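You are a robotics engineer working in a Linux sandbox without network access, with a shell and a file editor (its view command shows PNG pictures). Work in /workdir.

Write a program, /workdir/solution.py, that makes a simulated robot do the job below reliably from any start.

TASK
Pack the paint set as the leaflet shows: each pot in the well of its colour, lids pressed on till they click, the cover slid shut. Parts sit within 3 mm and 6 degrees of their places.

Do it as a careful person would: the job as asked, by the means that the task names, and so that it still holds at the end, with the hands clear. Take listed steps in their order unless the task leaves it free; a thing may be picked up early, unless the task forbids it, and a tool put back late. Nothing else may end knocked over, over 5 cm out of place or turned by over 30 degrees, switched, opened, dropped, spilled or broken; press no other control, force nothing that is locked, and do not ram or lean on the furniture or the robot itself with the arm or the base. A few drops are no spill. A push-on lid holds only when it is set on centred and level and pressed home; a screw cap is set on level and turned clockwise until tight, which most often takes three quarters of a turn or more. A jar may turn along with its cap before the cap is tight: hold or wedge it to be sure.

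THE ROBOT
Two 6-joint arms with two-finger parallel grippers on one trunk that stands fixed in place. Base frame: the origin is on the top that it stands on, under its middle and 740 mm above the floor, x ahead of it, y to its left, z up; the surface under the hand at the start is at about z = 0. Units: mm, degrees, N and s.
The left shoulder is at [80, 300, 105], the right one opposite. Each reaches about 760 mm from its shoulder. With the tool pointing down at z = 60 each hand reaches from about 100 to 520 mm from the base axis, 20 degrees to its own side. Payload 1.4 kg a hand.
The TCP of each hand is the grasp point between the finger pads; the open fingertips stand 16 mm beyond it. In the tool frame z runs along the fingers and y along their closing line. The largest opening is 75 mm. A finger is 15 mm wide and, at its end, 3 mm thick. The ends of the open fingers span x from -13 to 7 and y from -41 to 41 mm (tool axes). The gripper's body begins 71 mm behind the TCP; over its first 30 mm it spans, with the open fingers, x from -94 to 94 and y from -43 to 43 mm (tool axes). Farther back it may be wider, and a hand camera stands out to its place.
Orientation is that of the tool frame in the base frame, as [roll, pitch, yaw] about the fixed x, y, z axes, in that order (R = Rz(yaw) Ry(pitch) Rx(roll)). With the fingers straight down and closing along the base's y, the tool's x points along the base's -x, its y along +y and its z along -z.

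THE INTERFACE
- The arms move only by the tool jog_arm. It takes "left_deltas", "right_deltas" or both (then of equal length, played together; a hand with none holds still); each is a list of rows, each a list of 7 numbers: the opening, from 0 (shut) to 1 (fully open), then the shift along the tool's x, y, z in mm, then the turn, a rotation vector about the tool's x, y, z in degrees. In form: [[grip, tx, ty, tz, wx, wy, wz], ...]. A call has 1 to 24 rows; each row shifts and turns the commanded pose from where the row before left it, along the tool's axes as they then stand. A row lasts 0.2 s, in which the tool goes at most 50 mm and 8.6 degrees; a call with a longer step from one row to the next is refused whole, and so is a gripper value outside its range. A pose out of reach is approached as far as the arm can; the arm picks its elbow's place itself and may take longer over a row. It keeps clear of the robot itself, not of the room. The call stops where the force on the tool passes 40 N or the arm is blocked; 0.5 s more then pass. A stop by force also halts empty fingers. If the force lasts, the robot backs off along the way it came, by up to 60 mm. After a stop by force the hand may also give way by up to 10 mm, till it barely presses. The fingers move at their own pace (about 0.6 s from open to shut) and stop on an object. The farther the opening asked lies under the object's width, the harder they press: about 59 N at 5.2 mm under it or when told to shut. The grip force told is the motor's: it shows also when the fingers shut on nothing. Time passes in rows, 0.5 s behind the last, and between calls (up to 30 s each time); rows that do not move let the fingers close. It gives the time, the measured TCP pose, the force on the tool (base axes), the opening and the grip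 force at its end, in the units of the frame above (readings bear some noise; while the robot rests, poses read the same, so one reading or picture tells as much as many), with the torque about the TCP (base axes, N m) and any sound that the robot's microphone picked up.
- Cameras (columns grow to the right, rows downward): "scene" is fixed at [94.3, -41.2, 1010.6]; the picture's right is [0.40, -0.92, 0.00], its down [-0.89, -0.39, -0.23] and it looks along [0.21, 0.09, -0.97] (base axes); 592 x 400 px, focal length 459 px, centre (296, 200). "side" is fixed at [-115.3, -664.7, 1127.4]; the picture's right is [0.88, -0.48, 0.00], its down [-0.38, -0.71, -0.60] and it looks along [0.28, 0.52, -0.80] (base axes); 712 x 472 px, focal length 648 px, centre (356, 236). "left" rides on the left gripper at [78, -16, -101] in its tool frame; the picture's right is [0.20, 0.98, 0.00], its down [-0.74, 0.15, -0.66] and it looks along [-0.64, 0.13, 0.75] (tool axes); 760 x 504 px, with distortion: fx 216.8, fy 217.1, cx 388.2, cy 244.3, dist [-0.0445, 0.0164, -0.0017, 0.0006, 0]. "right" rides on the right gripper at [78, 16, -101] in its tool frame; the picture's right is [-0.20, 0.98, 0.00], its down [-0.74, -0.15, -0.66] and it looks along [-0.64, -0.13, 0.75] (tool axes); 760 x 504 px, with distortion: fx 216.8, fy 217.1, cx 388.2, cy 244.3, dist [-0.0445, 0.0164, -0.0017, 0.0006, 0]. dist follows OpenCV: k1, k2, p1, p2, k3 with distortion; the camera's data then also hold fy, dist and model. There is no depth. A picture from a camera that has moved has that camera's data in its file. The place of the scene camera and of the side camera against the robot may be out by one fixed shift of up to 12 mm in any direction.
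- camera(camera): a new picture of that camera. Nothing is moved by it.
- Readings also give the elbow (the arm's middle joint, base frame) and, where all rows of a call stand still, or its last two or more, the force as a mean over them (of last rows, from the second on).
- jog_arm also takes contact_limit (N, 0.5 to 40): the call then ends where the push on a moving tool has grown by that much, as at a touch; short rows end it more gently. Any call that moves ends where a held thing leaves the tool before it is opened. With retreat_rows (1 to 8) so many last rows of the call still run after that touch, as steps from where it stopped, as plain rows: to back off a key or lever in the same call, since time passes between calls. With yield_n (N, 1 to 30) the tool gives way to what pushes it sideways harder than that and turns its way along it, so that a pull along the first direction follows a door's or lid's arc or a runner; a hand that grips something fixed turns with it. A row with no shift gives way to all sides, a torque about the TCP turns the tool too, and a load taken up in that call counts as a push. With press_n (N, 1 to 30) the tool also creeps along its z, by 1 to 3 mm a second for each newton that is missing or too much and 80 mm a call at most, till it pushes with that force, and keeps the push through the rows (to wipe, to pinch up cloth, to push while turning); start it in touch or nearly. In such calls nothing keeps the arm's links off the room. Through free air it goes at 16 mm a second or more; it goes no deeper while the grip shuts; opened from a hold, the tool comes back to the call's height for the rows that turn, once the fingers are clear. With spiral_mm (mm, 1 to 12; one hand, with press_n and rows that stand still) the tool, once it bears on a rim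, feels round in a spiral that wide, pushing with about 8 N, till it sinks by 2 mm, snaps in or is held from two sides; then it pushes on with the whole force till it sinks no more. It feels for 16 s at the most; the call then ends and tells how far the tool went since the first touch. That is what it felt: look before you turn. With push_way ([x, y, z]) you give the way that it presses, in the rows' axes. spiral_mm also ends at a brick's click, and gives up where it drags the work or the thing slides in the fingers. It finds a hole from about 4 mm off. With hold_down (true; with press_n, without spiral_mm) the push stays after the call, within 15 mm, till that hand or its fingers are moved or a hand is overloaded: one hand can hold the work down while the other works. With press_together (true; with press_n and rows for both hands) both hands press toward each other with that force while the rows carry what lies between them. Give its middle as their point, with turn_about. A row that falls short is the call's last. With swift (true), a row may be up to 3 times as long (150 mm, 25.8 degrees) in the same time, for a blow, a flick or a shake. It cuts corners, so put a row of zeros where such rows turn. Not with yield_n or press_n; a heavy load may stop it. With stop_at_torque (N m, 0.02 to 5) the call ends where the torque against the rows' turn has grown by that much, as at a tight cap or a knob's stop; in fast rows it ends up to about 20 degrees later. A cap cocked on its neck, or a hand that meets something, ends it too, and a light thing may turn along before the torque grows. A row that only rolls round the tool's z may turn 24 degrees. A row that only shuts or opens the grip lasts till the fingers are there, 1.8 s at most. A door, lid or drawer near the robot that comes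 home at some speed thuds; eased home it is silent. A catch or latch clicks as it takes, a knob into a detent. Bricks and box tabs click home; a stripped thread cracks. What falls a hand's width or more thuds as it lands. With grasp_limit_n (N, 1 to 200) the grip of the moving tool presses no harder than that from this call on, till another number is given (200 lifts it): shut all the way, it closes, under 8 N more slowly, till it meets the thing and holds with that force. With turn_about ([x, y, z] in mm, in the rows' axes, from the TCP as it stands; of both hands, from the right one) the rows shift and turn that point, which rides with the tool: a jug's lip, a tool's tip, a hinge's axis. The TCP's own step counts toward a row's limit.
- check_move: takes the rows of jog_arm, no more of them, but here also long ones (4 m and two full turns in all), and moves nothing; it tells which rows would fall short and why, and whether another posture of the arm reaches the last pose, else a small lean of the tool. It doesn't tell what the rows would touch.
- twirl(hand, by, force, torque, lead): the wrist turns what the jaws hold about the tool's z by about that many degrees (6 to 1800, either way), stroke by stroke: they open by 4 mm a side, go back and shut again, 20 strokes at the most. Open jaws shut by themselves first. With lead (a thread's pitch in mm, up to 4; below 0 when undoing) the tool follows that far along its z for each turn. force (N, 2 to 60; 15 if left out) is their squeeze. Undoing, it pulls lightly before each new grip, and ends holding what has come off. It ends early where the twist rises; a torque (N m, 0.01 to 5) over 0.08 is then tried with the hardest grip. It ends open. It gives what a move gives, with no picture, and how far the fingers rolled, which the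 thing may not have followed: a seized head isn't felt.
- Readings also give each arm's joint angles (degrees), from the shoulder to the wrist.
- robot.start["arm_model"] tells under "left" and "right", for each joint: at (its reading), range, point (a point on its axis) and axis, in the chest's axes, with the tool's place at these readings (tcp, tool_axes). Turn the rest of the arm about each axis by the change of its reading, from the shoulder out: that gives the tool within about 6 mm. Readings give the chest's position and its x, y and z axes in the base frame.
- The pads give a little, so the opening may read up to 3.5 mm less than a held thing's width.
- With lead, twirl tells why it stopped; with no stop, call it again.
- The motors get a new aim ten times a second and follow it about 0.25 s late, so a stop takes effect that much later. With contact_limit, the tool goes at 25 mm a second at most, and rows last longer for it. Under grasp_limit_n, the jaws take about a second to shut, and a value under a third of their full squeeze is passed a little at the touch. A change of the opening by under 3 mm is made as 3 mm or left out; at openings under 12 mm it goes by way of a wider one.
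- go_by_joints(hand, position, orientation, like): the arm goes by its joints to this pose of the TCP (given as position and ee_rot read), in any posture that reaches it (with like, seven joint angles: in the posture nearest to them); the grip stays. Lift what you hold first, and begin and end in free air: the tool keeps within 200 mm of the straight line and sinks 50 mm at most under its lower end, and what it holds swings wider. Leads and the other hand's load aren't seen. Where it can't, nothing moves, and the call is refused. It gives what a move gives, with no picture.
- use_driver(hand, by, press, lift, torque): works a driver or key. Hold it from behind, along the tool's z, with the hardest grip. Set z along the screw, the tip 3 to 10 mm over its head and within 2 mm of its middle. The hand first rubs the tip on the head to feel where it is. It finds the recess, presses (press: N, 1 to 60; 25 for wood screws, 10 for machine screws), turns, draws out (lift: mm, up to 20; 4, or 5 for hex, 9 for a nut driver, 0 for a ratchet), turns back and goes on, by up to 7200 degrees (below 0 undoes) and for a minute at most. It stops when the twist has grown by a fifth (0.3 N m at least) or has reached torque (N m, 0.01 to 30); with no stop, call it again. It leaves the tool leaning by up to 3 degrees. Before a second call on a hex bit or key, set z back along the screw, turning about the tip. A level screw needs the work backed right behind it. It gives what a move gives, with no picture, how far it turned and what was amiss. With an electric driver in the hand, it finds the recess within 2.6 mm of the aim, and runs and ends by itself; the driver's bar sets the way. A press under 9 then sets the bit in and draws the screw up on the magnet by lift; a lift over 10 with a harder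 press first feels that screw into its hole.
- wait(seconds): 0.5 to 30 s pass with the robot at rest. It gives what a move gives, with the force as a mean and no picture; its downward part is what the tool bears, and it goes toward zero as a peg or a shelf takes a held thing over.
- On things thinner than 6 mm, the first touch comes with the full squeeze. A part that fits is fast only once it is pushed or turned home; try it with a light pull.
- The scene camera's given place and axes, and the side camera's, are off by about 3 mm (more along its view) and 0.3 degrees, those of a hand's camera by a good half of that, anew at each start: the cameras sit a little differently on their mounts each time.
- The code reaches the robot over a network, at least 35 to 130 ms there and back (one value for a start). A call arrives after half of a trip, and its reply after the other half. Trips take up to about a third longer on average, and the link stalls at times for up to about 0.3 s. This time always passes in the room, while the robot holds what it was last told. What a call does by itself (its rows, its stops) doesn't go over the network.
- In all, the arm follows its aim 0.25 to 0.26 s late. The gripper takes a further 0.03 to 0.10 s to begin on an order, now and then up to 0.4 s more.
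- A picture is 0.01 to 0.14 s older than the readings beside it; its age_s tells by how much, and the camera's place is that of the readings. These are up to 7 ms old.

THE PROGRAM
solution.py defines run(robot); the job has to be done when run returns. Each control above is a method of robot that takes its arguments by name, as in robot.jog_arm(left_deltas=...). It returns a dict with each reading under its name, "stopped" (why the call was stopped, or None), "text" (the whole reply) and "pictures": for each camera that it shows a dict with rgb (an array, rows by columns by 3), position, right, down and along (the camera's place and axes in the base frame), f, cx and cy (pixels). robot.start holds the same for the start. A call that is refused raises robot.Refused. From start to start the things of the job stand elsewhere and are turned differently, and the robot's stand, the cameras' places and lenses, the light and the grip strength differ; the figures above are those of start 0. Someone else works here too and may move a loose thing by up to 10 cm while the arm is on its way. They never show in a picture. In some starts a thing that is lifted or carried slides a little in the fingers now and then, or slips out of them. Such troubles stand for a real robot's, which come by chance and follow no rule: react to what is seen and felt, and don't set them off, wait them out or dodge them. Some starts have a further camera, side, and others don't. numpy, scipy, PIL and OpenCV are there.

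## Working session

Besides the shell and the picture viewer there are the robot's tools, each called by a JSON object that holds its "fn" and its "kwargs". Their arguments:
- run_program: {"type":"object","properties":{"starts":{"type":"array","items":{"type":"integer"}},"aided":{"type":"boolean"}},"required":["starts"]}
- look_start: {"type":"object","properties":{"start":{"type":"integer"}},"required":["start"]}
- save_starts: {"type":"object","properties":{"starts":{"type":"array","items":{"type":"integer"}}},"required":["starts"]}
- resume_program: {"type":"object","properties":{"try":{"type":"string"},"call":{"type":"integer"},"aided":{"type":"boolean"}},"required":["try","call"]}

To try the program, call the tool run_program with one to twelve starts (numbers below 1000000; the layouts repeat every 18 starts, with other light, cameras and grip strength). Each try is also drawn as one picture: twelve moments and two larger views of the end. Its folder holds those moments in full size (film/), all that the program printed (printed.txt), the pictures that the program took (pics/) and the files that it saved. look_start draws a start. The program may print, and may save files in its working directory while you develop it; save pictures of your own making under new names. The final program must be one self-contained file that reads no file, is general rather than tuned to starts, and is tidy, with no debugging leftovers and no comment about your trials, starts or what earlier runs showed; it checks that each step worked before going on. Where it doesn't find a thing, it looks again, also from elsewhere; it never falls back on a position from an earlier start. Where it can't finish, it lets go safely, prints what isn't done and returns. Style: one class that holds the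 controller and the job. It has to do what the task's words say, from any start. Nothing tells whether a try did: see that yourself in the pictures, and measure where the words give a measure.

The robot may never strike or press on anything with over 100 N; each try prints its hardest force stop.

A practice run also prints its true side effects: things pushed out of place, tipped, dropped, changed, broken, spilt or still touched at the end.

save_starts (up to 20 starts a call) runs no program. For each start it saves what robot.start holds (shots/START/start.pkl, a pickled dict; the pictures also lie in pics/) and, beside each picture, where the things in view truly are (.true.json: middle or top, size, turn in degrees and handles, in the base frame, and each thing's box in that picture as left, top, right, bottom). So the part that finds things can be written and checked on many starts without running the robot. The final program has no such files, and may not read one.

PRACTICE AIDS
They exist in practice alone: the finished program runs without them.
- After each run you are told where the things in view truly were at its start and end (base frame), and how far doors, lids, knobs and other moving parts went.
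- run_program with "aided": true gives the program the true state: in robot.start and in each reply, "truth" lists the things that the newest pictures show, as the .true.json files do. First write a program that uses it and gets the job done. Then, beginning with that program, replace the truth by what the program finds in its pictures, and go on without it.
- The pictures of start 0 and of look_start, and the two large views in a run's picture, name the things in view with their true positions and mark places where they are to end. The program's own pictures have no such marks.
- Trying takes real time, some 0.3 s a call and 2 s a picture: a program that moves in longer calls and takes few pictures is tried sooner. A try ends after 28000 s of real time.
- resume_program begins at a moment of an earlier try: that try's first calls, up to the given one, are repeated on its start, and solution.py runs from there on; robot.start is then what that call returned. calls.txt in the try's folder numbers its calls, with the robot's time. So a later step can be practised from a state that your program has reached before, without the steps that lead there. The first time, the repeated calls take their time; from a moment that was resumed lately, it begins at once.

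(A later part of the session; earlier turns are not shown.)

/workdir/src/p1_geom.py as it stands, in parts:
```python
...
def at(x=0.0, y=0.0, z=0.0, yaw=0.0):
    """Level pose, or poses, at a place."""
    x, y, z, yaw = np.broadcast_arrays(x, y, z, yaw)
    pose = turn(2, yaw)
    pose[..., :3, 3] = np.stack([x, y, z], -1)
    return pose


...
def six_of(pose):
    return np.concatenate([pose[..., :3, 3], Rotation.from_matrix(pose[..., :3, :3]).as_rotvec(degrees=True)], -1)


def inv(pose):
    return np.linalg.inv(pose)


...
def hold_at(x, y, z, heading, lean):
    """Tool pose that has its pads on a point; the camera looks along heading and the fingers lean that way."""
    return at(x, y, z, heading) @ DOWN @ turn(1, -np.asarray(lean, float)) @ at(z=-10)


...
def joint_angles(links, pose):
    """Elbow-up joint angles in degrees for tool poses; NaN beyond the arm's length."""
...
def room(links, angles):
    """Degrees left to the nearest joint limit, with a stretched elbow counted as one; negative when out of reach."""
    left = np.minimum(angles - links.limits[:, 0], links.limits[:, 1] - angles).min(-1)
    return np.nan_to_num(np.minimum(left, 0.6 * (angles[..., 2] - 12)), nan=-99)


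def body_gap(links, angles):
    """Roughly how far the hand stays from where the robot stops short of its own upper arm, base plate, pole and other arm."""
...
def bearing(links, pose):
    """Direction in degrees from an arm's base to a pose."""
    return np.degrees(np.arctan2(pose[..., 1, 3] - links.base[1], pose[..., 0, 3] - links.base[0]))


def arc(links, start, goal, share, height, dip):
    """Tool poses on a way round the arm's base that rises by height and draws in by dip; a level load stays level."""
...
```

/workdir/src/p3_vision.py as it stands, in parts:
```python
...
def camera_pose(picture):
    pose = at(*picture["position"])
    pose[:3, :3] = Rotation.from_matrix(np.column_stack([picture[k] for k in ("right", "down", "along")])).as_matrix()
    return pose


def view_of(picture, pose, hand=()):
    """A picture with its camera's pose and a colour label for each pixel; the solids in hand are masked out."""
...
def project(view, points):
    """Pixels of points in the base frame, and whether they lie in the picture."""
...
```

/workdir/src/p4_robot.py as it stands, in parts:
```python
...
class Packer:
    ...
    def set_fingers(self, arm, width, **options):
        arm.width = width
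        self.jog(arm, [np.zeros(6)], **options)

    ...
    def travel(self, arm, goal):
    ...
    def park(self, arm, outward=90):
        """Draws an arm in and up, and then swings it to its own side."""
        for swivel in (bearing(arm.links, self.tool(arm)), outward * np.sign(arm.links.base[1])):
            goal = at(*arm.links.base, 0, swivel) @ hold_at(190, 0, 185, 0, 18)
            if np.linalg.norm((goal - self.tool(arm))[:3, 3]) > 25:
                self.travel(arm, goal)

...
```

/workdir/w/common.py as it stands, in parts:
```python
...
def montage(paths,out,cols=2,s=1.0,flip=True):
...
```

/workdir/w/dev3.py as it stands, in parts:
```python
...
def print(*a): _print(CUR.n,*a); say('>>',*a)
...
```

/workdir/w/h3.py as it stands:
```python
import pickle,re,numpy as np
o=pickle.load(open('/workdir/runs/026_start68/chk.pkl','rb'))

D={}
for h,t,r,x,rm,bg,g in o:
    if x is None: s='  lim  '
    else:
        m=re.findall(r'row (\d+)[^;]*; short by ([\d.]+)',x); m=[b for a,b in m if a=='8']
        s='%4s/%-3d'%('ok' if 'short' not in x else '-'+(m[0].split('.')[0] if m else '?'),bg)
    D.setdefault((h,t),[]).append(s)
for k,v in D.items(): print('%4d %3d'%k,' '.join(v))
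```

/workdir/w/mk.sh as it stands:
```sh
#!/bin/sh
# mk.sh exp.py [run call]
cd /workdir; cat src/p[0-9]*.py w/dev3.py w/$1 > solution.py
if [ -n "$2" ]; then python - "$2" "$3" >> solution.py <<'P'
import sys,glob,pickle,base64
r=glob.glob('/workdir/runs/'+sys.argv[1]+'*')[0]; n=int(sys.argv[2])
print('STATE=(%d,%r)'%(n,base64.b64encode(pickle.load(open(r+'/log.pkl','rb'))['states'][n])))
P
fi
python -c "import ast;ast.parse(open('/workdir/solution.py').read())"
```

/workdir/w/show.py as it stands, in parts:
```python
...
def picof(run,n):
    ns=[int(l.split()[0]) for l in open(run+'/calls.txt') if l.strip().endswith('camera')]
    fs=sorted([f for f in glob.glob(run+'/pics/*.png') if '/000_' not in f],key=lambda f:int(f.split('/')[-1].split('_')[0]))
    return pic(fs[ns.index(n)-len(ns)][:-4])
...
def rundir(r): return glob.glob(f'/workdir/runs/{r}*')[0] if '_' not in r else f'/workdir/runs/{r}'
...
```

{"fn": "run_program", "kwargs": {"starts": [72,73,74,75,76,77,78,79,80,81,82,83]}}

```text
start 72: the program ran to its end; ended at 712 s after 426 calls; force stops 0; side effects: none; picture: runs/028_start72/film.png
truly, at the start (base frame, mm): paint case middle [318.0, 82.0, 26.0], turned -85.0 degrees; long divider middle [300.0, 312.0, 14.0], turned 0.0 degrees; short divider middle [300.0, 277.0, 14.0], turned 0.0 degrees; short divider middle [300.0, 242.0, 14.0], turned 0.0 degrees; short divider middle [300.0, 207.0, 14.0], turned 0.0 degrees; paint pot middle [446.0, -49.0, 16.0], turned 110.0 degrees; paint pot middle [462.0, 154.0, 16.0], turned 57.0 degrees; paint pot middle [353.0, -139.0, 16.0], turned 165.0 degrees; paint pot middle [113.0, 81.0, 16.0], turned 134.0 degrees; chunky brush middle [263.0, -71.0, 6.0], turned 15.0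 degrees; sliding cover middle [267.0, -298.0, 10.0], turned -83.0 degrees; pot lid middle [448.0, 254.0, 6.0], turned 48.0 degrees; pot lid middle [59.0, -71.0, 6.0], turned -174.0 degrees; pot lid middle [225.0, -152.0, 6.0], turned 53.0 degrees; pot lid middle [128.0, 14.0, 6.0], turned 124.0 degrees; umbrella piece middle [363.0, -506.0, 141.0], turned -70.0 degrees
truly, at the end (base frame, mm): paint case middle [318.0, 81.0, 26.0], turned -84.0 degrees; long divider middle [302.0, 79.0, 21.0], turned -84.0 degrees; short divider middle [313.0, 124.0, 21.0], turned 6.0 degrees; short divider middle [318.0, 81.0, 21.0], turned 6.0 degrees; short divider middle [323.0, 38.0, 21.0], turned 6.0 degrees; paint pot middle [336.0, 104.0, 20.0], turned -7.0 degrees; paint pot middle [339.0, 62.0, 20.0], turned -132.0 degrees; paint pot middle [345.0, 18.0, 20.0], turned 143.0 degrees; chunky brush middle [281.0, 78.0, 29.0], turned -84.0 degrees; sliding cover middle [318.0, 79.0, 54.0], turned -84.0 degrees; pot lid middle [345.0, 18.0, 35.0], turned -36.0 degrees; pot lid middle [339.0, 62.0, 35.0], turned 147.0 degrees; pot lid middle [336.0, 104.0, 35.0], turned 44.0 degrees; pot lid middle [331.0, 148.0, 35.0], turned 115.0 degrees; large raindrop piece middle [247.0, -505.0, 141.0], turned -105.0 degrees; umbrella piece middle [254.0, -591.0, 141.0], turned -81.0 degrees
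306 lid of the yellow pot: the lid of the yellow pot does not go into its place
426 The paint set is packed.
426 real 1335

start 73: the program ran to its end; ended at 557 s after 338 calls; force stops 0; side effects: none; picture: runs/028_start73/film.png
truly, at the start (base frame, mm): paint case middle [405.0, -131.0, 26.0], turned -76.0 degrees; long divider middle [300.0, 112.0, 14.0], turned 0.0 degrees; short divider middle [300.0, 77.0, 14.0], turned 0.0 degrees; short divider middle [300.0, 42.0, 14.0], turned 0.0 degrees; short divider middle [300.0, 7.0, 14.0], turned 0.0 degrees; paint pot middle [198.0, -289.0, 16.0], turned -5.0 degrees; paint pot middle [472.0, -283.0, 16.0], turned 24.0 degrees; paint pot middle [471.0, -453.0, 16.0], turned 55.0 degrees; paint pot middle [119.0, -156.0, 16.0], turned 31.0 degrees; chunky brush middle [260.0, -144.0, 6.0], turned 112.0 degrees; sliding cover middle [182.0, -515.0, 10.0], turned -66.0 degrees; pot lid middle [278.0, -290.0, 6.0], turned -139.0 degrees; pot lid middle [145.0, -223.0, 6.0], turned 53.0 degrees; pot lid middle [515.0, -372.0, 6.0], turned 60.0 degrees; pot lid middle [363.0, -367.0, 6.0], turned 88.0 degrees; roof plate middle [325.0, 305.0, 15.0], turned -90.0 degrees
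truly, at the end (base frame, mm): paint case middle [405.0, -131.0, 26.0], turned -76.0 degrees; long divider middle [390.0, -135.0, 21.0], turned 104.0 degrees; short divider middle [395.0, -89.0, 21.0], turned 14.0 degrees; short divider middle [405.0, -131.0, 21.0], turned 14.0 degrees; short divider middle [415.0, -173.0, 21.0], turned 14.0 degrees; paint pot middle [410.0, -63.0, 20.0], turned -48.0 degrees; paint pot middle [420.0, -105.0, 20.0], turned 127.0 degrees; paint pot middle [430.0, -147.0, 20.0], turned 173.0 degrees; paint pot middle [440.0, -189.0, 20.0], turned -60.0 degrees; chunky brush middle [370.0, -142.0, 29.0], turned -76.0 degrees; sliding cover middle [406.0, -132.0, 54.0], turned -76.0 degrees; pot lid middle [430.0, -147.0, 35.0], turned -34.0 degrees; pot lid middle [440.0, -189.0, 35.0], turned -176.0 degrees; pot lid middle [410.0, -63.0, 35.0], turned 178.0 degrees; pot lid middle [420.0, -105.0, 35.0], turned -169.0 degrees; large raindrop piece middle [247.0, -705.0, 141.0], turned -105.0 degrees
338 The paint set is packed.
338 real 1091

start 74: the program ran to its end; ended at 673 s after 408 calls; force stops 0; side effects: none; picture: runs/028_start74/film.png
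truly, at the start (base frame, mm): paint case middle [321.0, -56.0, 26.0], turned 92.0 degrees; long divider middle [300.0, 212.0, 14.0], turned 0.0 degrees; short divider middle [300.0, 177.0, 14.0], turned 0.0 degrees; short divider middle [300.0, 142.0, 14.0], turned 0.0 degrees; short divider middle [300.0, 107.0, 14.0], turned 0.0 degrees; paint pot middle [207.0, -370.0, 16.0], turned -120.0 degrees; paint pot middle [481.0, -31.0, 16.0], turned 176.0 degrees; paint pot middle [472.0, -117.0, 16.0], turned -125.0 degrees; paint pot middle [300.0, -259.0, 16.0], turned 61.0 degrees; chunky brush middle [171.0, -170.0, 6.0], turned -44.0 degrees; sliding cover middle [385.0, -420.0, 10.0], turned 124.0 degrees; pot lid middle [433.0, 80.0, 6.0], turned -133.0 degrees; pot lid middle [98.0, -26.0, 6.0], turned -99.0 degrees; pot lid middle [438.0, -261.0, 6.0], turned -15.0 degrees; pot lid middle [439.0, -178.0, 6.0], turned -164.0 degrees; roof plate middle [325.0, 405.0, 15.0], turned -90.0 degrees
truly, at the end (base frame, mm): paint case middle [337.0, -47.0, 26.0], turned 165.0 degrees; long divider middle [341.0, -31.0, 21.0], turned -15.0 degrees; short divider middle [379.0, -57.0, 21.0], turned -105.0 degrees; short divider middle [337.0, -47.0, 21.0], turned -105.0 degrees; short divider middle [296.0, -36.0, 21.0], turned -104.0 degrees; paint pot middle [395.0, -82.0, 20.0], turned -149.0 degrees; paint pot middle [353.0, -71.0, 20.0], turned 131.0 degrees; paint pot middle [311.0, -60.0, 20.0], turned -168.0 degrees; paint pot middle [270.0, -50.0, 20.0], turned 32.0 degrees; chunky brush middle [349.0, -12.0, 29.0], turned 166.0 degrees; sliding cover middle [336.0, -46.0, 54.0], turned 165.0 degrees; pot lid middle [270.0, -50.0, 35.0], turned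 -117.0 degrees; pot lid middle [395.0, -82.0, 35.0], turned 126.0 degrees; pot lid middle [353.0, -71.0, 35.0], turned -29.0 degrees; pot lid middle [311.0, -60.0, 35.0], turned 166.0 degrees; large raindrop piece middle [247.0, -605.0, 141.0], turned -105.0 degrees
408 The paint set is packed.
408 real 1207

start 75: the program ran to its end; ended at 793 s after 456 calls; force stops 0; side effects: none; picture: runs/028_start75/film.png
truly, at the start (base frame, mm): paint case middle [353.0, 33.0, 26.0], turned -12.0 degrees; long divider middle [300.0, 312.0, 14.0], turned 0.0 degrees; short divider middle [300.0, 277.0, 14.0], turned 0.0 degrees; short divider middle [300.0, 242.0, 14.0], turned 0.0 degrees; short divider middle [300.0, 207.0, 14.0], turned 0.0 degrees; paint pot middle [205.0, -143.0, 16.0], turned -36.0 degrees; paint pot middle [550.0, -218.0, 16.0], turned 151.0 degrees; paint pot middle [202.0, -70.0, 16.0], turned 116.0 degrees; paint pot middle [93.0, -64.0, 16.0], turned -150.0 degrees; chunky brush middle [147.0, 190.0, 6.0], turned -109.0 degrees; sliding cover middle [271.0, -346.0, 10.0], turned -3.0 degrees; pot lid middle [244.0, -198.0, 6.0], turned 82.0 degrees; pot lid middle [397.0, -121.0, 6.0], turned 144.0 degrees; pot lid middle [327.0, -139.0, 6.0], turned -156.0 degrees; pot lid middle [420.0, -197.0, 6.0], turned 144.0 degrees; umbrella piece middle [363.0, -506.0, 141.0], turned -70.0 degrees
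truly, at the end (base frame, mm): paint case middle [359.0, 20.0, 26.0], turned -59.0 degrees; long divider middle [345.0, 12.0, 21.0], turned -59.0 degrees; short divider middle [337.0, 58.0, 21.0], turned 31.0 degrees; short divider middle [359.0, 20.0, 21.0], turned 31.0 degrees; short divider middle [381.0, -16.0, 21.0], turned 31.0 degrees; paint pot middle [344.0, 86.0, 20.0], turned -19.0 degrees; paint pot middle [366.0, 49.0, 20.0], turned -118.0 degrees; paint pot middle [388.0, 13.0, 20.0], turned 132.0 degrees; paint pot middle [409.0, -24.0, 20.0], turned -118.0 degrees; chunky brush middle [327.0, 2.0, 29.0], turned -59.0 degrees; sliding cover middle [360.0, 19.0, 54.0], turned 121.0 degrees; pot lid middle [366.0, 49.0, 35.0], turned 96.0 degrees; pot lid middle [409.0, -24.0, 35.0], turned 174.0 degrees; pot lid middle [344.0, 86.0, 35.0], turned -156.0 degrees; pot lid middle [388.0, 13.0, 35.0], turned -126.0 degrees; large raindrop piece middle [247.0, -505.0, 141.0], turned -105.0 degrees
336 lid of the green pot: the lid of the green pot is not where it was
456 The paint set is packed.
456 real 1379

start 76: the program ran to its end; ended at 826 s after 493 calls; force stops 0; side effects: none; picture: runs/028_start76/film.png
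truly, at the start (base frame, mm): paint case middle [391.0, 25.0, 26.0], turned -154.0 degrees; long divider middle [300.0, 312.0, 14.0], turned 0.0 degrees; short divider middle [300.0, 277.0, 14.0], turned 0.0 degrees; short divider middle [300.0, 242.0, 14.0], turned 0.0 degrees; short divider middle [300.0, 207.0, 14.0], turned 0.0 degrees; paint pot middle [430.0, -252.0, 16.0], turned -174.0 degrees; paint pot middle [54.0, -138.0, 16.0], turned -14.0 degrees; paint pot middle [122.0, -63.0, 16.0], turned 40.0 degrees; paint pot middle [453.0, -126.0, 16.0], turned -20.0 degrees; chunky brush middle [91.0, 177.0, 6.0], turned -168.0 degrees; sliding cover middle [306.0, -292.0, 10.0], turned 93.0 degrees; pot lid middle [70.0, 130.0, 6.0], turned 4.0 degrees; pot lid middle [379.0, -154.0, 6.0], turned 122.0 degrees; pot lid middle [214.0, -128.0, 6.0], turned -140.0 degrees; pot lid middle [212.0, -65.0, 6.0], turned -75.0 degrees; umbrella piece middle [363.0, -506.0, 141.0], turned -70.0 degrees
truly, at the end (base frame, mm): paint case middle [391.0, 26.0, 26.0], turned -154.0 degrees; long divider middle [384.0, 41.0, 21.0], turned 26.0 degrees; short divider middle [430.0, 45.0, 21.0], turned -64.0 degrees; short divider middle [391.0, 26.0, 21.0], turned -64.0 degrees; short divider middle [352.0, 8.0, 21.0], turned -64.0 degrees; paint pot middle [458.0, 36.0, 20.0], turned -150.0 degrees; paint pot middle [419.0, 17.0, 20.0], turned 137.0 degrees; paint pot middle [381.0, -2.0, 20.0], turned -10.0 degrees; paint pot middle [342.0, -19.0, 20.0], turned -21.0 degrees; chunky brush middle [377.0, 61.0, 29.0], turned -154.0 degrees; sliding cover middle [320.0, -9.0, 54.0], turned -153.0 degrees; pot lid middle [419.0, 17.0, 35.0], turned 75.0 degrees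; pot lid middle [342.0, -19.0, 35.0], turned 118.0 degrees; pot lid middle [381.0, -2.0, 35.0], turned -54.0 degrees; pot lid middle [458.0, 36.0, 35.0], turned 41.0 degrees; large raindrop piece middle [247.0, -505.0, 141.0], turned -105.0 degrees
191 yellow pot: something holds the left arm back
364 lid of the red pot: the lid of the red pot does not go into its place
490 cover: a place is out of the right arm's reach
490 cover: a place is out of the right arm's reach
490 cover: a place is out of the right arm's reach
490 cover: a place is out of the right arm's reach
490 cover: a place is out of the right arm's reach
490 cover: a place is out of the right arm's reach
490 cover: a place is out of the right arm's reach
490 cover: a place is out of the right arm's reach
493 The paint set is packed.
493 real 1367

start 77: the program ran to its end; ended at 616 s after 389 calls; force stops 0; side effects: none; picture: runs/028_start77/film.png
truly, at the start (base frame, mm): paint case middle [392.0, -42.0, 26.0], turned 7.0 degrees; long divider middle [300.0, 212.0, 14.0], turned 0.0 degrees; short divider middle [300.0, 177.0, 14.0], turned 0.0 degrees; short divider middle [300.0, 142.0, 14.0], turned 0.0 degrees; short divider middle [300.0, 107.0, 14.0], turned 0.0 degrees; paint pot middle [230.0, -191.0, 16.0], turned 133.0 degrees; paint pot middle [411.0, -167.0, 16.0], turned 44.0 degrees; paint pot middle [307.0, -171.0, 16.0], turned -164.0 degrees; paint pot middle [303.0, -263.0, 16.0], turned 172.0 degrees; chunky brush middle [126.0, -43.0, 6.0], turned -123.0 degrees; sliding cover middle [310.0, -429.0, 10.0], turned -7.0 degrees; pot lid middle [240.0, -1.0, 6.0], turned -15.0 degrees; pot lid middle [403.0, 80.0, 6.0], turned -8.0 degrees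; pot lid middle [182.0, -257.0, 6.0], turned 34.0 degrees; pot lid middle [464.0, -284.0, 6.0], turned -27.0 degrees; roof plate middle [325.0, 405.0, 15.0], turned -90.0 degrees
truly, at the end (base frame, mm): paint case middle [400.0, -23.0, 26.0], turned -89.0 degrees; long divider middle [383.0, -22.0, 21.0], turned -89.0 degrees; short divider middle [399.0, 21.0, 21.0], turned 1.0 degrees; short divider middle [399.0, -23.0, 21.0], turned 1.0 degrees; short divider middle [400.0, -66.0, 21.0], turned 0.0 degrees; paint pot middle [420.0, 42.0, 20.0], turned -130.0 degrees; paint pot middle [420.0, -1.0, 20.0], turned 118.0 degrees; paint pot middle [420.0, -43.0, 20.0], turned -124.0 degrees; paint pot middle [420.0, -86.0, 20.0], turned -98.0 degrees; chunky brush middle [362.0, -22.0, 29.0], turned -89.0 degrees; sliding cover middle [400.0, -24.0, 54.0], turned 91.0 degrees; pot lid middle [420.0, 42.0, 35.0], turned 45.0 degrees; pot lid middle [420.0, -1.0, 35.0], turned 7.0 degrees; pot lid middle [420.0, -86.0, 35.0], turned 139.0 degrees; pot lid middle [420.0, -43.0, 35.0], turned 47.0 degrees; large raindrop piece middle [247.0, -605.0, 141.0], turned -105.0 degrees
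389 The paint set is packed.
389 real 1080

start 78: the program ran to its end; ended at 684 s after 393 calls; force stops 0; side effects: none; picture: runs/028_start78/film.png
truly, at the start (base frame, mm): paint case middle [288.0, -302.0, 26.0], turned -91.0 degrees; long divider middle [300.0, -38.0, 14.0], turned 0.0 degrees; short divider middle [300.0, -73.0, 14.0], turned 0.0 degrees; short divider middle [300.0, -108.0, 14.0], turned 0.0 degrees; short divider middle [300.0, -143.0, 14.0], turned 0.0 degrees; paint pot middle [479.0, -265.0, 16.0], turned -109.0 degrees; paint pot middle [147.0, -170.0, 16.0], turned -117.0 degrees; paint pot middle [404.0, -336.0, 16.0], turned 164.0 degrees; paint pot middle [473.0, -417.0, 16.0], turned 148.0 degrees; chunky brush middle [245.0, -469.0, 6.0], turned -3.0 degrees; sliding cover middle [265.0, -677.0, 10.0], turned -13.0 degrees; pot lid middle [131.0, -420.0, 6.0], turned -77.0 degrees; pot lid middle [415.0, -223.0, 6.0], turned 128.0 degrees; pot lid middle [558.0, -533.0, 6.0], turned 134.0 degrees; pot lid middle [311.0, -541.0, 6.0], turned 79.0 degrees; night light base middle [300.0, 335.0, 9.0], turned -90.0 degrees
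truly, at the end (base frame, mm): paint case middle [286.0, -302.0, 26.0], turned -91.0 degrees; long divider middle [270.0, -302.0, 21.0], turned 89.0 degrees; short divider middle [287.0, -260.0, 21.0], turned -1.0 degrees; short divider middle [286.0, -303.0, 21.0], turned -1.0 degrees; short divider middle [285.0, -345.0, 21.0], turned -1.0 degrees; paint pot middle [308.0, -238.0, 20.0], turned -18.0 degrees; paint pot middle [307.0, -282.0, 20.0], turned -44.0 degrees; paint pot middle [306.0, -324.0, 20.0], turned 66.0 degrees; paint pot middle [305.0, -368.0, 20.0], turned 75.0 degrees; chunky brush middle [249.0, -302.0, 29.0], turned -91.0 degrees; sliding cover middle [286.0, -304.0, 54.0], turned 89.0 degrees; pot lid middle [305.0, -368.0, 35.0], turned -168.0 degrees; pot lid middle [308.0, -238.0, 35.0], turned 37.0 degrees; pot lid middle [306.0, -324.0, 35.0], turned -152.0 degrees; pot lid middle [307.0, -282.0, 35.0], turned -147.0 degrees; large raindrop piece middle [247.0, -855.0, 141.0], turned -105.0 degrees
297 lid of the blue pot: the lid of the blue pot is not where it was
393 The paint set is packed.
393 real 1227

start 79: the program ran to its end; ended at 526 s after 351 calls; force stops 0; side effects: none; picture: runs/028_start79/film.png
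truly, at the start (base frame, mm): paint case middle [296.0, -389.0, 26.0], turned -88.0 degrees; long divider middle [300.0, -88.0, 14.0], turned 0.0 degrees; short divider middle [300.0, -123.0, 14.0], turned 0.0 degrees; short divider middle [300.0, -158.0, 14.0], turned 0.0 degrees; short divider middle [300.0, -193.0, 14.0], turned 0.0 degrees; paint pot middle [415.0, -632.0, 16.0], turned 151.0 degrees; paint pot middle [470.0, -435.0, 16.0], turned 89.0 degrees; paint pot middle [193.0, -473.0, 16.0], turned 17.0 degrees; paint pot middle [296.0, -558.0, 16.0], turned 103.0 degrees; chunky brush middle [411.0, -374.0, 6.0], turned 92.0 degrees; sliding cover middle [231.0, -741.0, 10.0], turned 9.0 degrees; pot lid middle [476.0, -271.0, 6.0], turned 14.0 degrees; pot lid middle [78.0, -573.0, 6.0], turned -56.0 degrees; pot lid middle [479.0, -369.0, 6.0], turned 88.0 degrees; pot lid middle [433.0, -522.0, 6.0], turned 130.0 degrees; night light base middle [300.0, 285.0, 9.0], turned -90.0 degrees
truly, at the end (base frame, mm): paint case middle [297.0, -391.0, 26.0], turned -89.0 degrees; long divider middle [281.0, -392.0, 21.0], turned -89.0 degrees; short divider middle [296.0, -348.0, 21.0], turned 1.0 degrees; short divider middle [297.0, -391.0, 21.0], turned 1.0 degrees; short divider middle [298.0, -434.0, 21.0], turned 2.0 degrees; paint pot middle [316.0, -326.0, 20.0], turned 108.0 degrees; paint pot middle [317.0, -369.0, 20.0], turned 25.0 degrees; paint pot middle [319.0, -412.0, 20.0], turned 23.0 degrees; paint pot middle [319.0, -454.0, 20.0], turned 62.0 degrees; chunky brush middle [260.0, -393.0, 29.0], turned -89.0 degrees; sliding cover middle [297.0, -393.0, 54.0], turned 91.0 degrees; pot lid middle [317.0, -369.0, 35.0], turned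 -73.0 degrees; pot lid middle [319.0, -454.0, 35.0], turned -54.0 degrees; pot lid middle [316.0, -326.0, 35.0], turned 15.0 degrees; pot lid middle [319.0, -412.0, 35.0], turned 72.0 degrees; large raindrop piece middle [247.0, -905.0, 141.0], turned -105.0 degrees
351 The paint set is packed.
351 real 1045

start 80: the program ran to its end; ended at 988 s after 485 calls; force stops 0; side effects: none; picture: runs/028_start80/film.png
truly, at the start (base frame, mm): paint case middle [286.0, -56.0, 26.0], turned -101.0 degrees; long divider middle [300.0, 212.0, 14.0], turned 0.0 degrees; short divider middle [300.0, 177.0, 14.0], turned 0.0 degrees; short divider middle [300.0, 142.0, 14.0], turned 0.0 degrees; short divider middle [300.0, 107.0, 14.0], turned 0.0 degrees; paint pot middle [102.0, -99.0, 16.0], turned -176.0 degrees; paint pot middle [412.0, -121.0, 16.0], turned 178.0 degrees; paint pot middle [417.0, 4.0, 16.0], turned -148.0 degrees; paint pot middle [195.0, -209.0, 16.0], turned 85.0 degrees; chunky brush middle [468.0, -132.0, 6.0], turned 95.0 degrees; sliding cover middle [428.0, -420.0, 10.0], turned -74.0 degrees; pot lid middle [374.0, -207.0, 6.0], turned 65.0 degrees; pot lid middle [114.0, -205.0, 6.0], turned 104.0 degrees; pot lid middle [291.0, -296.0, 6.0], turned 172.0 degrees; pot lid middle [365.0, -267.0, 6.0], turned -111.0 degrees; roof plate middle [325.0, 405.0, 15.0], turned -90.0 degrees
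truly, at the end (base frame, mm): paint case middle [285.0, -55.0, 26.0], turned -101.0 degrees; long divider middle [269.0, -52.0, 21.0], turned -101.0 degrees; short divider middle [293.0, -13.0, 21.0], turned -11.0 degrees; short divider middle [285.0, -55.0, 21.0], turned -11.0 degrees; short divider middle [277.0, -97.0, 21.0], turned -11.0 degrees; paint pot middle [318.0, 4.0, 20.0], turned 172.0 degrees; paint pot middle [310.0, -38.0, 20.0], turned -133.0 degrees; paint pot middle [301.0, -81.0, 20.0], turned -116.0 degrees; paint pot middle [293.0, -122.0, 20.0], turned 165.0 degrees; chunky brush middle [249.0, -47.0, 29.0], turned -101.0 degrees; sliding cover middle [428.0, -420.0, 10.0], turned -74.0 degrees; pot lid middle [310.0, -38.0, 35.0], turned 114.0 degrees; pot lid middle [34.0, -252.0, 6.0], turned 106.0 degrees; pot lid middle [301.0, -81.0, 35.0], turned -109.0 degrees; pot lid middle [318.0, 4.0, 35.0], turned -33.0 degrees; large raindrop piece middle [247.0, -605.0, 141.0], turned -105.0 degrees
256 lid of the red pot: no arm can bring the lid of the red pot to its place
369 lid of the blue pot: no arm can bring the lid of the blue pot to its place
401 lid of the blue pot: no arm can bring the lid of the blue pot to its place
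439 lid of the blue pot: no arm can bring the lid of the blue pot to its place
447 lid of the blue pot: no arm can bring the lid of the blue pot to its place
485 lid of the blue pot: no arm can bring the lid of the blue pot to its place
485 Not done: lid of the blue pot, cover
485 real 1442

start 81: the program ran to its end; ended at 599 s after 383 calls; force stops 0; side effects: none; picture: runs/028_start81/film.png
truly, at the start (base frame, mm): paint case middle [293.0, -87.0, 26.0], turned -91.0 degrees; long divider middle [300.0, 212.0, 14.0], turned 0.0 degrees; short divider middle [300.0, 177.0, 14.0], turned 0.0 degrees; short divider middle [300.0, 142.0, 14.0], turned 0.0 degrees; short divider middle [300.0, 107.0, 14.0], turned 0.0 degrees; paint pot middle [111.0, -25.0, 16.0], turned 14.0 degrees; paint pot middle [324.0, -258.0, 16.0], turned 109.0 degrees; paint pot middle [397.0, -219.0, 16.0], turned -114.0 degrees; paint pot middle [153.0, 44.0, 16.0], turned 166.0 degrees; chunky brush middle [449.0, 78.0, 6.0], turned -76.0 degrees; sliding cover middle [243.0, -443.0, 10.0], turned -177.0 degrees; pot lid middle [409.0, -120.0, 6.0], turned -149.0 degrees; pot lid middle [58.0, -153.0, 6.0], turned 119.0 degrees; pot lid middle [455.0, -291.0, 6.0], turned -112.0 degrees; pot lid middle [134.0, -124.0, 6.0], turned -34.0 degrees; roof plate middle [325.0, 405.0, 15.0], turned -90.0 degrees
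truly, at the end (base frame, mm): paint case middle [291.0, -61.0, 26.0], turned -95.0 degrees; long divider middle [275.0, -59.0, 21.0], turned -95.0 degrees; short divider middle [294.0, -18.0, 21.0], turned -5.0 degrees; short divider middle [291.0, -61.0, 21.0], turned -5.0 degrees; short divider middle [287.0, -104.0, 21.0], turned -5.0 degrees; paint pot middle [316.0, 2.0, 20.0], turned -7.0 degrees; paint pot middle [313.0, -41.0, 20.0], turned -166.0 degrees; paint pot middle [309.0, -85.0, 20.0], turned -47.0 degrees; paint pot middle [306.0, -127.0, 20.0], turned 175.0 degrees; chunky brush middle [254.0, -60.0, 29.0], turned -95.0 degrees; sliding cover middle [291.0, -62.0, 54.0], turned -95.0 degrees; pot lid middle [316.0, 2.0, 35.0], turned -96.0 degrees; pot lid middle [313.0, -41.0, 35.0], turned 157.0 degrees; pot lid middle [306.0, -127.0, 35.0], turned -28.0 degrees; pot lid middle [309.0, -85.0, 35.0], turned -10.0 degrees; large raindrop piece middle [247.0, -605.0, 141.0], turned -105.0 degrees
383 The paint set is packed.
383 real 1086

start 82: the program ran to its end; ended at 551 s after 345 calls; force stops 0; side effects: none; picture: runs/028_start82/film.png
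truly, at the start (base frame, mm): paint case middle [365.0, -35.0, 26.0], turned -104.0 degrees; long divider middle [300.0, 212.0, 14.0], turned 0.0 degrees; short divider middle [300.0, 177.0, 14.0], turned 0.0 degrees; short divider middle [300.0, 142.0, 14.0], turned 0.0 degrees; short divider middle [300.0, 107.0, 14.0], turned 0.0 degrees; paint pot middle [413.0, -212.0, 16.0], turned -71.0 degrees; paint pot middle [244.0, -96.0, 16.0], turned 160.0 degrees; paint pot middle [136.0, 68.0, 16.0], turned -16.0 degrees; paint pot middle [268.0, -207.0, 16.0], turned 83.0 degrees; chunky brush middle [130.0, -40.0, 8.0], turned -175.0 degrees; sliding cover middle [328.0, -345.0, 10.0], turned -85.0 degrees; pot lid middle [172.0, -267.0, 6.0], turned -105.0 degrees; pot lid middle [7.0, -112.0, 6.0], turned 44.0 degrees; pot lid middle [382.0, -484.0, 6.0], turned 65.0 degrees; pot lid middle [209.0, -194.0, 6.0], turned 177.0 degrees; roof plate middle [325.0, 405.0, 15.0], turned -90.0 degrees
truly, at the end (base frame, mm): paint case middle [362.0, -30.0, 26.0], turned -103.0 degrees; long divider middle [346.0, -27.0, 21.0], turned -103.0 degrees; short divider middle [371.0, 12.0, 21.0], turned -13.0 degrees; short divider middle [361.0, -30.0, 21.0], turned -13.0 degrees; short divider middle [352.0, -72.0, 21.0], turned -13.0 degrees; paint pot middle [396.0, 28.0, 20.0], turned -11.0 degrees; paint pot middle [387.0, -14.0, 20.0], turned -138.0 degrees; paint pot middle [377.0, -56.0, 20.0], turned -13.0 degrees; paint pot middle [367.0, -97.0, 20.0], turned 128.0 degrees; chunky brush middle [325.0, -22.0, 29.0], turned -103.0 degrees; sliding cover middle [362.0, -32.0, 54.0], turned -103.0 degrees; pot lid middle [367.0, -97.0, 35.0], turned 5.0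 degrees; pot lid middle [387.0, -14.0, 35.0], turned 47.0 degrees; pot lid middle [377.0, -56.0, 35.0], turned 142.0 degrees; pot lid middle [396.0, 28.0, 35.0], turned -105.0 degrees; large raindrop piece middle [247.0, -605.0, 141.0], turned -105.0 degrees
345 The paint set is packed.
345 real 1005

start 83: the program ran to its end; ended at 576 s after 352 calls; force stops 0; side effects: none; picture: runs/028_start83/film.png
truly, at the start (base frame, mm): paint case middle [308.0, -130.0, 26.0], turned -92.0 degrees; long divider middle [300.0, 112.0, 14.0], turned 0.0 degrees; short divider middle [300.0, 77.0, 14.0], turned 0.0 degrees; short divider middle [300.0, 42.0, 14.0], turned 0.0 degrees; short divider middle [300.0, 7.0, 14.0], turned 0.0 degrees; paint pot middle [199.0, -341.0, 16.0], turned -161.0 degrees; paint pot middle [429.0, -27.0, 16.0], turned 36.0 degrees; paint pot middle [418.0, -216.0, 16.0], turned 72.0 degrees; paint pot middle [310.0, -464.0, 16.0], turned 125.0 degrees; chunky brush middle [314.0, -285.0, 6.0], turned 29.0 degrees; sliding cover middle [152.0, -463.0, 10.0], turned -3.0 degrees; pot lid middle [442.0, -140.0, 6.0], turned 16.0 degrees; pot lid middle [130.0, -189.0, 6.0], turned 134.0 degrees; pot lid middle [123.0, -2.0, 6.0], turned -55.0 degrees; pot lid middle [428.0, -440.0, 6.0], turned 42.0 degrees; roof plate middle [325.0, 305.0, 15.0], turned -90.0 degrees
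truly, at the end (base frame, mm): paint case middle [305.0, -127.0, 26.0], turned -92.0 degrees; long divider middle [289.0, -126.0, 21.0], turned -92.0 degrees; short divider middle [306.0, -84.0, 21.0], turned -2.0 degrees; short divider middle [305.0, -127.0, 21.0], turned -2.0 degrees; short divider middle [303.0, -170.0, 21.0], turned -2.0 degrees; paint pot middle [327.0, -62.0, 20.0], turned -10.0 degrees; paint pot middle [325.0, -106.0, 20.0], turned 89.0 degrees; paint pot middle [324.0, -149.0, 20.0], turned 142.0 degrees; paint pot middle [323.0, -193.0, 20.0], turned -120.0 degrees; chunky brush middle [268.0, -125.0, 29.0], turned -92.0 degrees; sliding cover middle [305.0, -128.0, 54.0], turned 88.0 degrees; pot lid middle [325.0, -106.0, 35.0], turned 90.0 degrees; pot lid middle [327.0, -62.0, 35.0], turned 28.0 degrees; pot lid middle [323.0, -193.0, 35.0], turned -42.0 degrees; pot lid middle [324.0, -149.0, 35.0], turned 145.0 degrees; large raindrop piece middle [247.0, -705.0, 141.0], turned -105.0 degrees
352 The paint set is packed.
352 real 1020
```

```bash
cd /workdir; sed -n '/== cover/,$p' runs/028_start76/dev.txt | cut -c1-200 | head -40; grep -n "==\|>>\|FAIL\|!!" runs/028_start76/dev.txt | cut -c1-200 | sed -n 5,12p; echo; grep -n "==\|>>\|FAIL\|!!\|locate lid" runs/028_start80/dev.txt | cut -c1-160 | head -70
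```

```text
463 == cover right lean 18 hold 1 val 0.48 from [ 294 -293    0   93] goal None case [ 396   24    0 -154]
465   spot cover OK 285 0.95 [ -2.9 -15.7  -0.1  -0.1   0.7  -0.1] z -0.1
465 == cover right lean 24 hold 1 val 0.61 from [ 310 -295    0   93] goal None case [ 396   24    0 -154]
467   spot cover OK 302 0.94 [ 0.2  0.6 -0.6 -0.1  0.6  0. ] z -0.6
469   spot cover OK 281 0.93 [ 0.9 -0.1  0.3  0.1  0.2  0.1] z -0.4
473   load 248 0.96 [-0.2  0.3  0.7  0.1  0.1 -0.2] slid 1 w 13.2
475   spot case OK 744 0.77 [-0.7 -3.2  1.9 -0.4 -0.   0.6] z 1.8
475   watch [167.9   1.4  19.1   0.5  -0.5  -0.5] case 744 0.77 4.1 | load 249 0.94 [-0.   0.2  0.7 -0.   0.2 -0.1] slid 1 w 13.2 trim [ 1.9 -0.2  2.6]
477   watch [169.3  -2.8  17.3  -4.5  -1.5   0.4] case 749 0.76 3.9 | load 249 0.95 [-0.1  0.3  0.7  0.1  0.1 -0.1] slid 1 w 13.2 trim [1.5 0.5 2.1]
478   push [167.2   1.2   1.3  -0.6  -1.3   0.3] F [-1.4, -2.1, -0.4]
479   watch [166.6   1.8   2.2  -0.4  -0.8   0.3] case 855 0.74 1.3 | load 236 0.94 [-0.3  0.3  0.6  0.4  0.5 -0. ] slid 3 w 13.2 trim [1.5 0.5 2.1]
480   push [119.9   0.8   0.9   0.2  -0.6   0.1] F [-4.1, -3.7, -1.0]
481   watch cover [120.4  -0.2   1.4   0.2  -0.3   0. ] True | load 201 0.95 [-0.2  0.3  0.6  0.4  0.6 -0.1] slid 3 w 13.2
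484   push [126.    1.3  -0.3  -0.1  -0.4   0.2] F [2.4, 3.0, 1.0]
485   push [50.8  0.4  0.7  0.1 -0.8  0.1] F [-4.8, -3.9, -2.0]
486   watch cover [50.4  0.4  1.   0.2  0.1 -0.1] True | load 164 0.91 [-1.5  0.1 -1.1 -0.1  0.6 -0.1] slid 1 w 21.3
487   push [ 0.6  0.2  1.1  0.2 -1.8 -0.1] F [-5.6, -3.6, -1.4]
488   watch cover [ 0.3  1.5 -1.5  0.1 -1.7 -0.1] True | load 98 0.33 [-2.2  1.5 -4.5 -0.1  0.7 -0.1] slid 76 w 21.3
490 >> cover: a place is out of the right arm's reach
490 >> cover: a place is out of the right arm's reach
490 >> cover: a place is out of the right arm's reach
490 >> cover: a place is out of the right arm's reach
490 >> cover: a place is out of the right arm's reach
490 >> cover: a place is out of the right arm's reach
490 >> cover: a place is out of the right arm's reach
490 >> cover: a place is out of the right arm's reach
493 >> The paint set is packed.
493 >> real 1367
75:123 == red pot right lean 30 hold 0 val 0.73 from [ 421 -253    0    0] goal None case [ 374   26   -1 -154]
84:146 == red pot right lean 30 hold 0 val 0.81 from [ 421 -253    0    0] goal None case [ 394   26    0 -154]
93:163 == yellow pot left lean -8 hold 0 val 0.25 from [  41 -159    0    0] goal None case [ 394   24   -3 -154]
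95:171 == yellow pot left lean 30 hold 0 val 0.79 from [  39 -140    5  150] goal None case [ 394   24   -3 -154]
109:191 >> yellow pot: something holds the left arm back
110:199 == yellow pot left lean 18 hold 0 val 0.66 from [483 123   0 -15] goal None case [ 373   25   -3 -154]
129:228 == green pot right lean 18 hold 0 val 0.82 from [107 -63   0   0] goal None case [ 374   25   -1 -154]
131:235 == green pot right lean 18 hold 0 val 0.92 from [129 -63   2  75] goal None case [ 374   25   -1 -154]

12:14   locate lid of the red pot 6 0.89 [ 122 -211    0    0]
13:14   locate lid of the yellow pot 6 0.89 [ 301 -303    0    0]
14:14   locate lid of the green pot 6 0.89 [ 376 -274    0    0]
15:14   locate lid of the blue pot 6 0.89 [ 384 -214    0    0]
24:40 == long divider left lean 12 hold 0 val 0.85 from [302 212   3   0] goal None case [ 290  -57    0 -101]
33:60 == long divider left lean 18 hold 0 val 0.90 from [302 212   3   0] goal None case [ 305  -52    0 -101]
44:79 == short divider 1 left lean 12 hold 0 val 0.94 from [314 182   2   0] goal None case [ 303  -53   -1 -101]
55:98 == short divider 2 left lean 18 hold 0 val 0.89 from [315 147   2   0] goal None case [ 302  -51   -1 -101]
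66:117 == short divider 3 left lean 18 hold 0 val 0.88 from [316 112   2   0] goal None case [ 301  -52   -1 -101]
79:138 == red pot left lean 18 hold 0 val 0.88 from [ 107 -103    0    0] goal None case [ 303  -51    0 -101]
88:155 == yellow pot right lean 12 hold 0 val 0.86 from [ 388 -125    0    0] goal None case [ 302  -52   -1 -101]
90:162 == yellow pot right lean 12 hold 0 val 0.96 from [ 413 -123    3   15] goal None case [ 302  -52   -1 -101]
100:179 == green pot right lean 18 hold 0 val 0.91 from [424   2   0   0] goal None case [ 289  -55   -1 -101]
111:198 == blue pot right lean 12 hold 0 val 0.90 from [ 200 -213    0    0] goal None case [ 290  -56   -1 -101]
122:217 == brush right lean -16 hold 1 val 0.44 from [ 475 -134    0   95] goal [410 -85   0 105] case [ 289  -55    0 -101]
126:232 == brush right lean 0 hold 1 val 0.51 from [409 -86   0 105] goal None case [ 289  -55    0 -101]
138:254 == lid of the red pot right lean -16 hold 0 val 0.29 from [ 119 -210    0    0] goal [ 165 -155    0  -60] case [ 290  -55    0 -101]
139:256   spot lid of the red pot FAIL 65 0.14 [-5.2 -4.9  0.2 -0.  -0.3  0. ] z 0.2
141:256 == lid of the red pot left lean -32 hold 0 val 0.00 from [  37 -254    0    0] goal None case [ 290  -55    0 -101]
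142:256 >> lid of the red pot: no arm can bring the lid of the red pot to its place
149:273   locate lid of the red pot 7 0.89 [ 373 -273    0    0]
150:273   locate lid of the yellow pot 7 0.89 [ 382 -212    0    0]
151:273   locate lid of the green pot 7 0.89 [ 298 -302    0    0]
152:273   locate lid of the blue pot 7 0.89 None
153:275   locate lid of the blue pot 9 0.89 None
154:280   locate lid of the blue pot 10 0.89 None
155:282   locate lid of the blue pot 12 0.89 None
156:286   locate lid of the blue pot 13 0.89 None
157:288   locate lid of the blue pot 15 0.89 None
158:291   locate lid of the blue pot 16 0.89 None
159:293   locate lid of the blue pot 18 0.89 None
160:296   locate lid of the blue pot 19 0.89 None
161:298   locate lid of the blue pot 21 0.89 None
162:298   locate lid of the blue pot 21 0.62 [  35 -259    0    0]
163:302 == lid of the red pot right lean 12 hold 0 val 0.87 from [ 373 -273    0    0] goal None case [ 289  -56    0 -101]
173:321   !! jog_arm None snap []
176:324 == lid of the yellow pot right lean 6 hold 0 val 0.97 from [ 382 -212    0    0] goal None case [ 289  -57    0 -101]
186:342   !! jog_arm None snap []
189:345 == lid of the green pot right lean 6 hold 0 val 0.98 from [ 298 -302    0    0] goal None case [ 290  -57    0 -101]
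201:366   !! jog_arm None snap []
204:369 == lid of the blue pot left lean -32 hold 0 val 0.00 from [  35 -259    0    0] goal None case [ 290  -56    0 -101]
205:369 >> lid of the blue pot: no arm can bring the lid of the blue pot to its place
208:376   locate lid of the blue pot 1 0.89 None
209:378   locate lid of the blue pot 3 0.89 None
210:381   locate lid of the blue pot 4 0.89 None
211:383   locate lid of the blue pot 6 0.89 None
212:386   locate lid of the blue pot 7 0.89 None
213:388   locate lid of the blue pot 9 0.89 None
214:393   locate lid of the blue pot 10 0.89 None
215:395   locate lid of the blue pot 12 0.89 None
216:399   locate lid of the blue pot 13 0.89 [  35 -259    0    0]
217:401 == lid of the blue pot left lean -32 hold 0 val 0.00 from [  35 -259    0    0] goal None case [ 289  -56    0 -101]
218:401 >> lid of the blue pot: no arm can bring the lid of the blue pot to its place
221:402   locate lid of the blue pot 1 0.89 None
222:404   locate lid of the blue pot 3 0.89 None
223:407   locate lid of the blue pot 4 0.89 None
224:409   locate lid of the blue pot 6 0.89 None
225:412   locate lid of the blue pot 7 0.89 None
226:414   locate lid of the blue pot 9 0.89 None
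227:419   locate lid of the blue pot 10 0.89 None
228:421   locate lid of the blue pot 12 0.89 None
229:425   locate lid of the blue pot 13 0.89 None
230:427   locate lid of the blue pot 15 0.89 None
231:430   locate lid of the blue pot 16 0.89 None
232:432   locate lid of the blue pot 18 0.89 None
233:435   locate lid of the blue pot 19 0.89 [  34 -259    0    0]
234:439 == lid of the blue pot left lean -32 hold 0 val 0.00 from [  34 -259    0    0] goal None case [ 289  -56    0 -101]
235:439 >> lid of the blue pot: no arm can bring the lid of the blue pot to its place
238:440   locate lid of the blue pot 1 0.89 None
239:442   locate lid of the blue pot 3 0.89 None
```

```bash
cd /workdir; sed -n 138,142p runs/028_start80/dev.txt | cut -c1-200; grep -n "^25[0-9]\|^ *25[0-9]" runs/028_start80/calls.txt | head; ls runs/028_start80/film; cd w; cat > h6.py <<'E'
from show import *
run=rundir('028_start80'); ims=[]
for n in (7,256,399):
    try: p=picof(run,n)
    except Exception as e: print(n,e); continue
    v=view_of(p,camera_pose(p)); 
    u=project(v,np.array([[70,-240,10.]]))[0][0].astype(int); print(n,u,p['rgb'].shape)
    if 'dist' in p: ims.append(p['rgb'][::-1,::-1].copy())
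    else: ims.append(cv2.resize(p['rgb'][max(0,u[1]-60):u[1]+60,u[0]-80:u[0]+80],None,fx=4,fy=4,interpolation=cv2.INTER_CUBIC))
montage(ims,'m.png',2,1,False)
E
python h6.py
```

```text
254 == lid of the red pot right lean -16 hold 0 val 0.29 from [ 119 -210    0    0] goal [ 165 -155    0  -60] case [ 290  -55    0 -101]
256   spot lid of the red pot FAIL 65 0.14 [-5.2 -4.9  0.2 -0.  -0.3  0. ] z 0.2
256   spot lid of the red pot OK 73 0.94 [ 3.1  3.5  0.5 -0.4  0.2  0. ] z 0.5
256 == lid of the red pot left lean -32 hold 0 val 0.00 from [  37 -254    0    0] goal None case [ 290  -55    0 -101]
256 >> lid of the red pot: no arm can bring the lid of the red pot to its place
250:250 389.6 s jog_arm
251:251 389.7 s camera
252:252 390.9 s jog_arm
253:253 391.9 s jog_arm
254:254 393.3 s jog_arm
255:255 398.1 s jog_arm
256:256 398.2 s camera
257:257 400.6 s jog_arm
258:258 401.4 s go_by_joints
259:259 403.7 s jog_arm
00_0s.png
01_49s.png
02_128s.png
03_200s.png
04_314s.png
05_513s.png
06_635s.png
07_729s.png
08_791s.png
09_858s.png
10_952s.png
11_988s.png
7 [445 244] (400, 592, 3)
256 [346 134] (504, 760, 3)
399 [445 244] (400, 592, 3)
```

View /workdir/w/m.png

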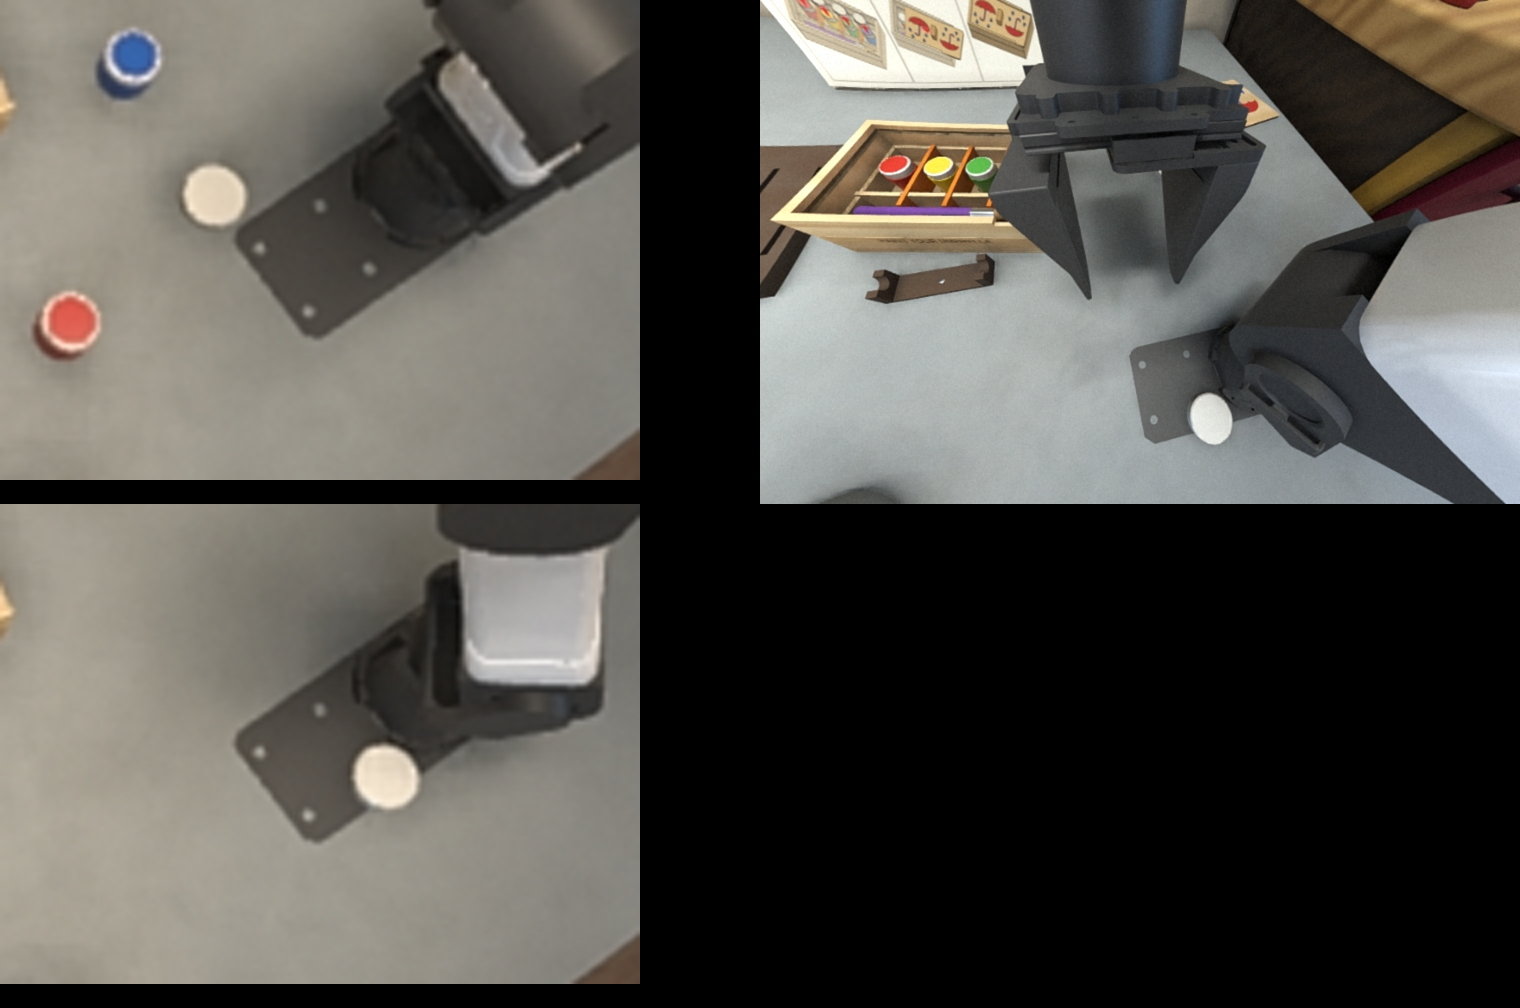

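```bash
cd /workdir/w; grep -n mark ../runs/028_start80/dev.txt | tail -2; cat > exp18.py <<'E'
def main(s):
    out=[]; R=s.robot.r
    arm=s.arms[1]; lk=arm.links
    s.park(arm); s.travel(arm,at(*lk.base,0,60)@hold_at(190,0,130,0,0)); s.set_fingers(arm,50)
    for h in (-15,-30,-45,-60,-90,60):
      for t in (-24,-32,-40,-48,-56):
        for p in ((34,-252,8.5),(34,-252,20),(34,-252,35),(20,-240,8.5),(5,-235,8.5),(60,-215,8.5)):
            g=hold_at(*p,bearing(lk,at(*p))+h,t)
            a=joint_angles(lk,g)
            if room(lk,a)<1: out.append((h,t,p,None,room(lk,a),None,g)); continue
            o=at(*lk.base,0,bearing(lk,g)); ps=arc(lk,arm.command,o@at(60,0,40)@inv(o)@g,np.linspace(0,1,8),0,0); ps=np.concatenate([ps,[g]])
            rows=[[50/75,*x] for x in six_of(inv(ps[:-1])@ps[1:]).tolist()]
            try: x=R.check_move(right_deltas=rows)['text']
            except R.Refused as e: x='REF '+str(e)
            out.append((h,t,p,x,room(lk,a),body_gap(lk,a),g))
    pickle.dump(out,open('chk.pkl','wb'))
E
sh mk.sh exp18.py 028_start80 369; sed -i 's/026_start68/029_start80/' h3.py
```

```text
188:345 # mark lid of the green pot
203:369 # mark lid of the blue pot
```

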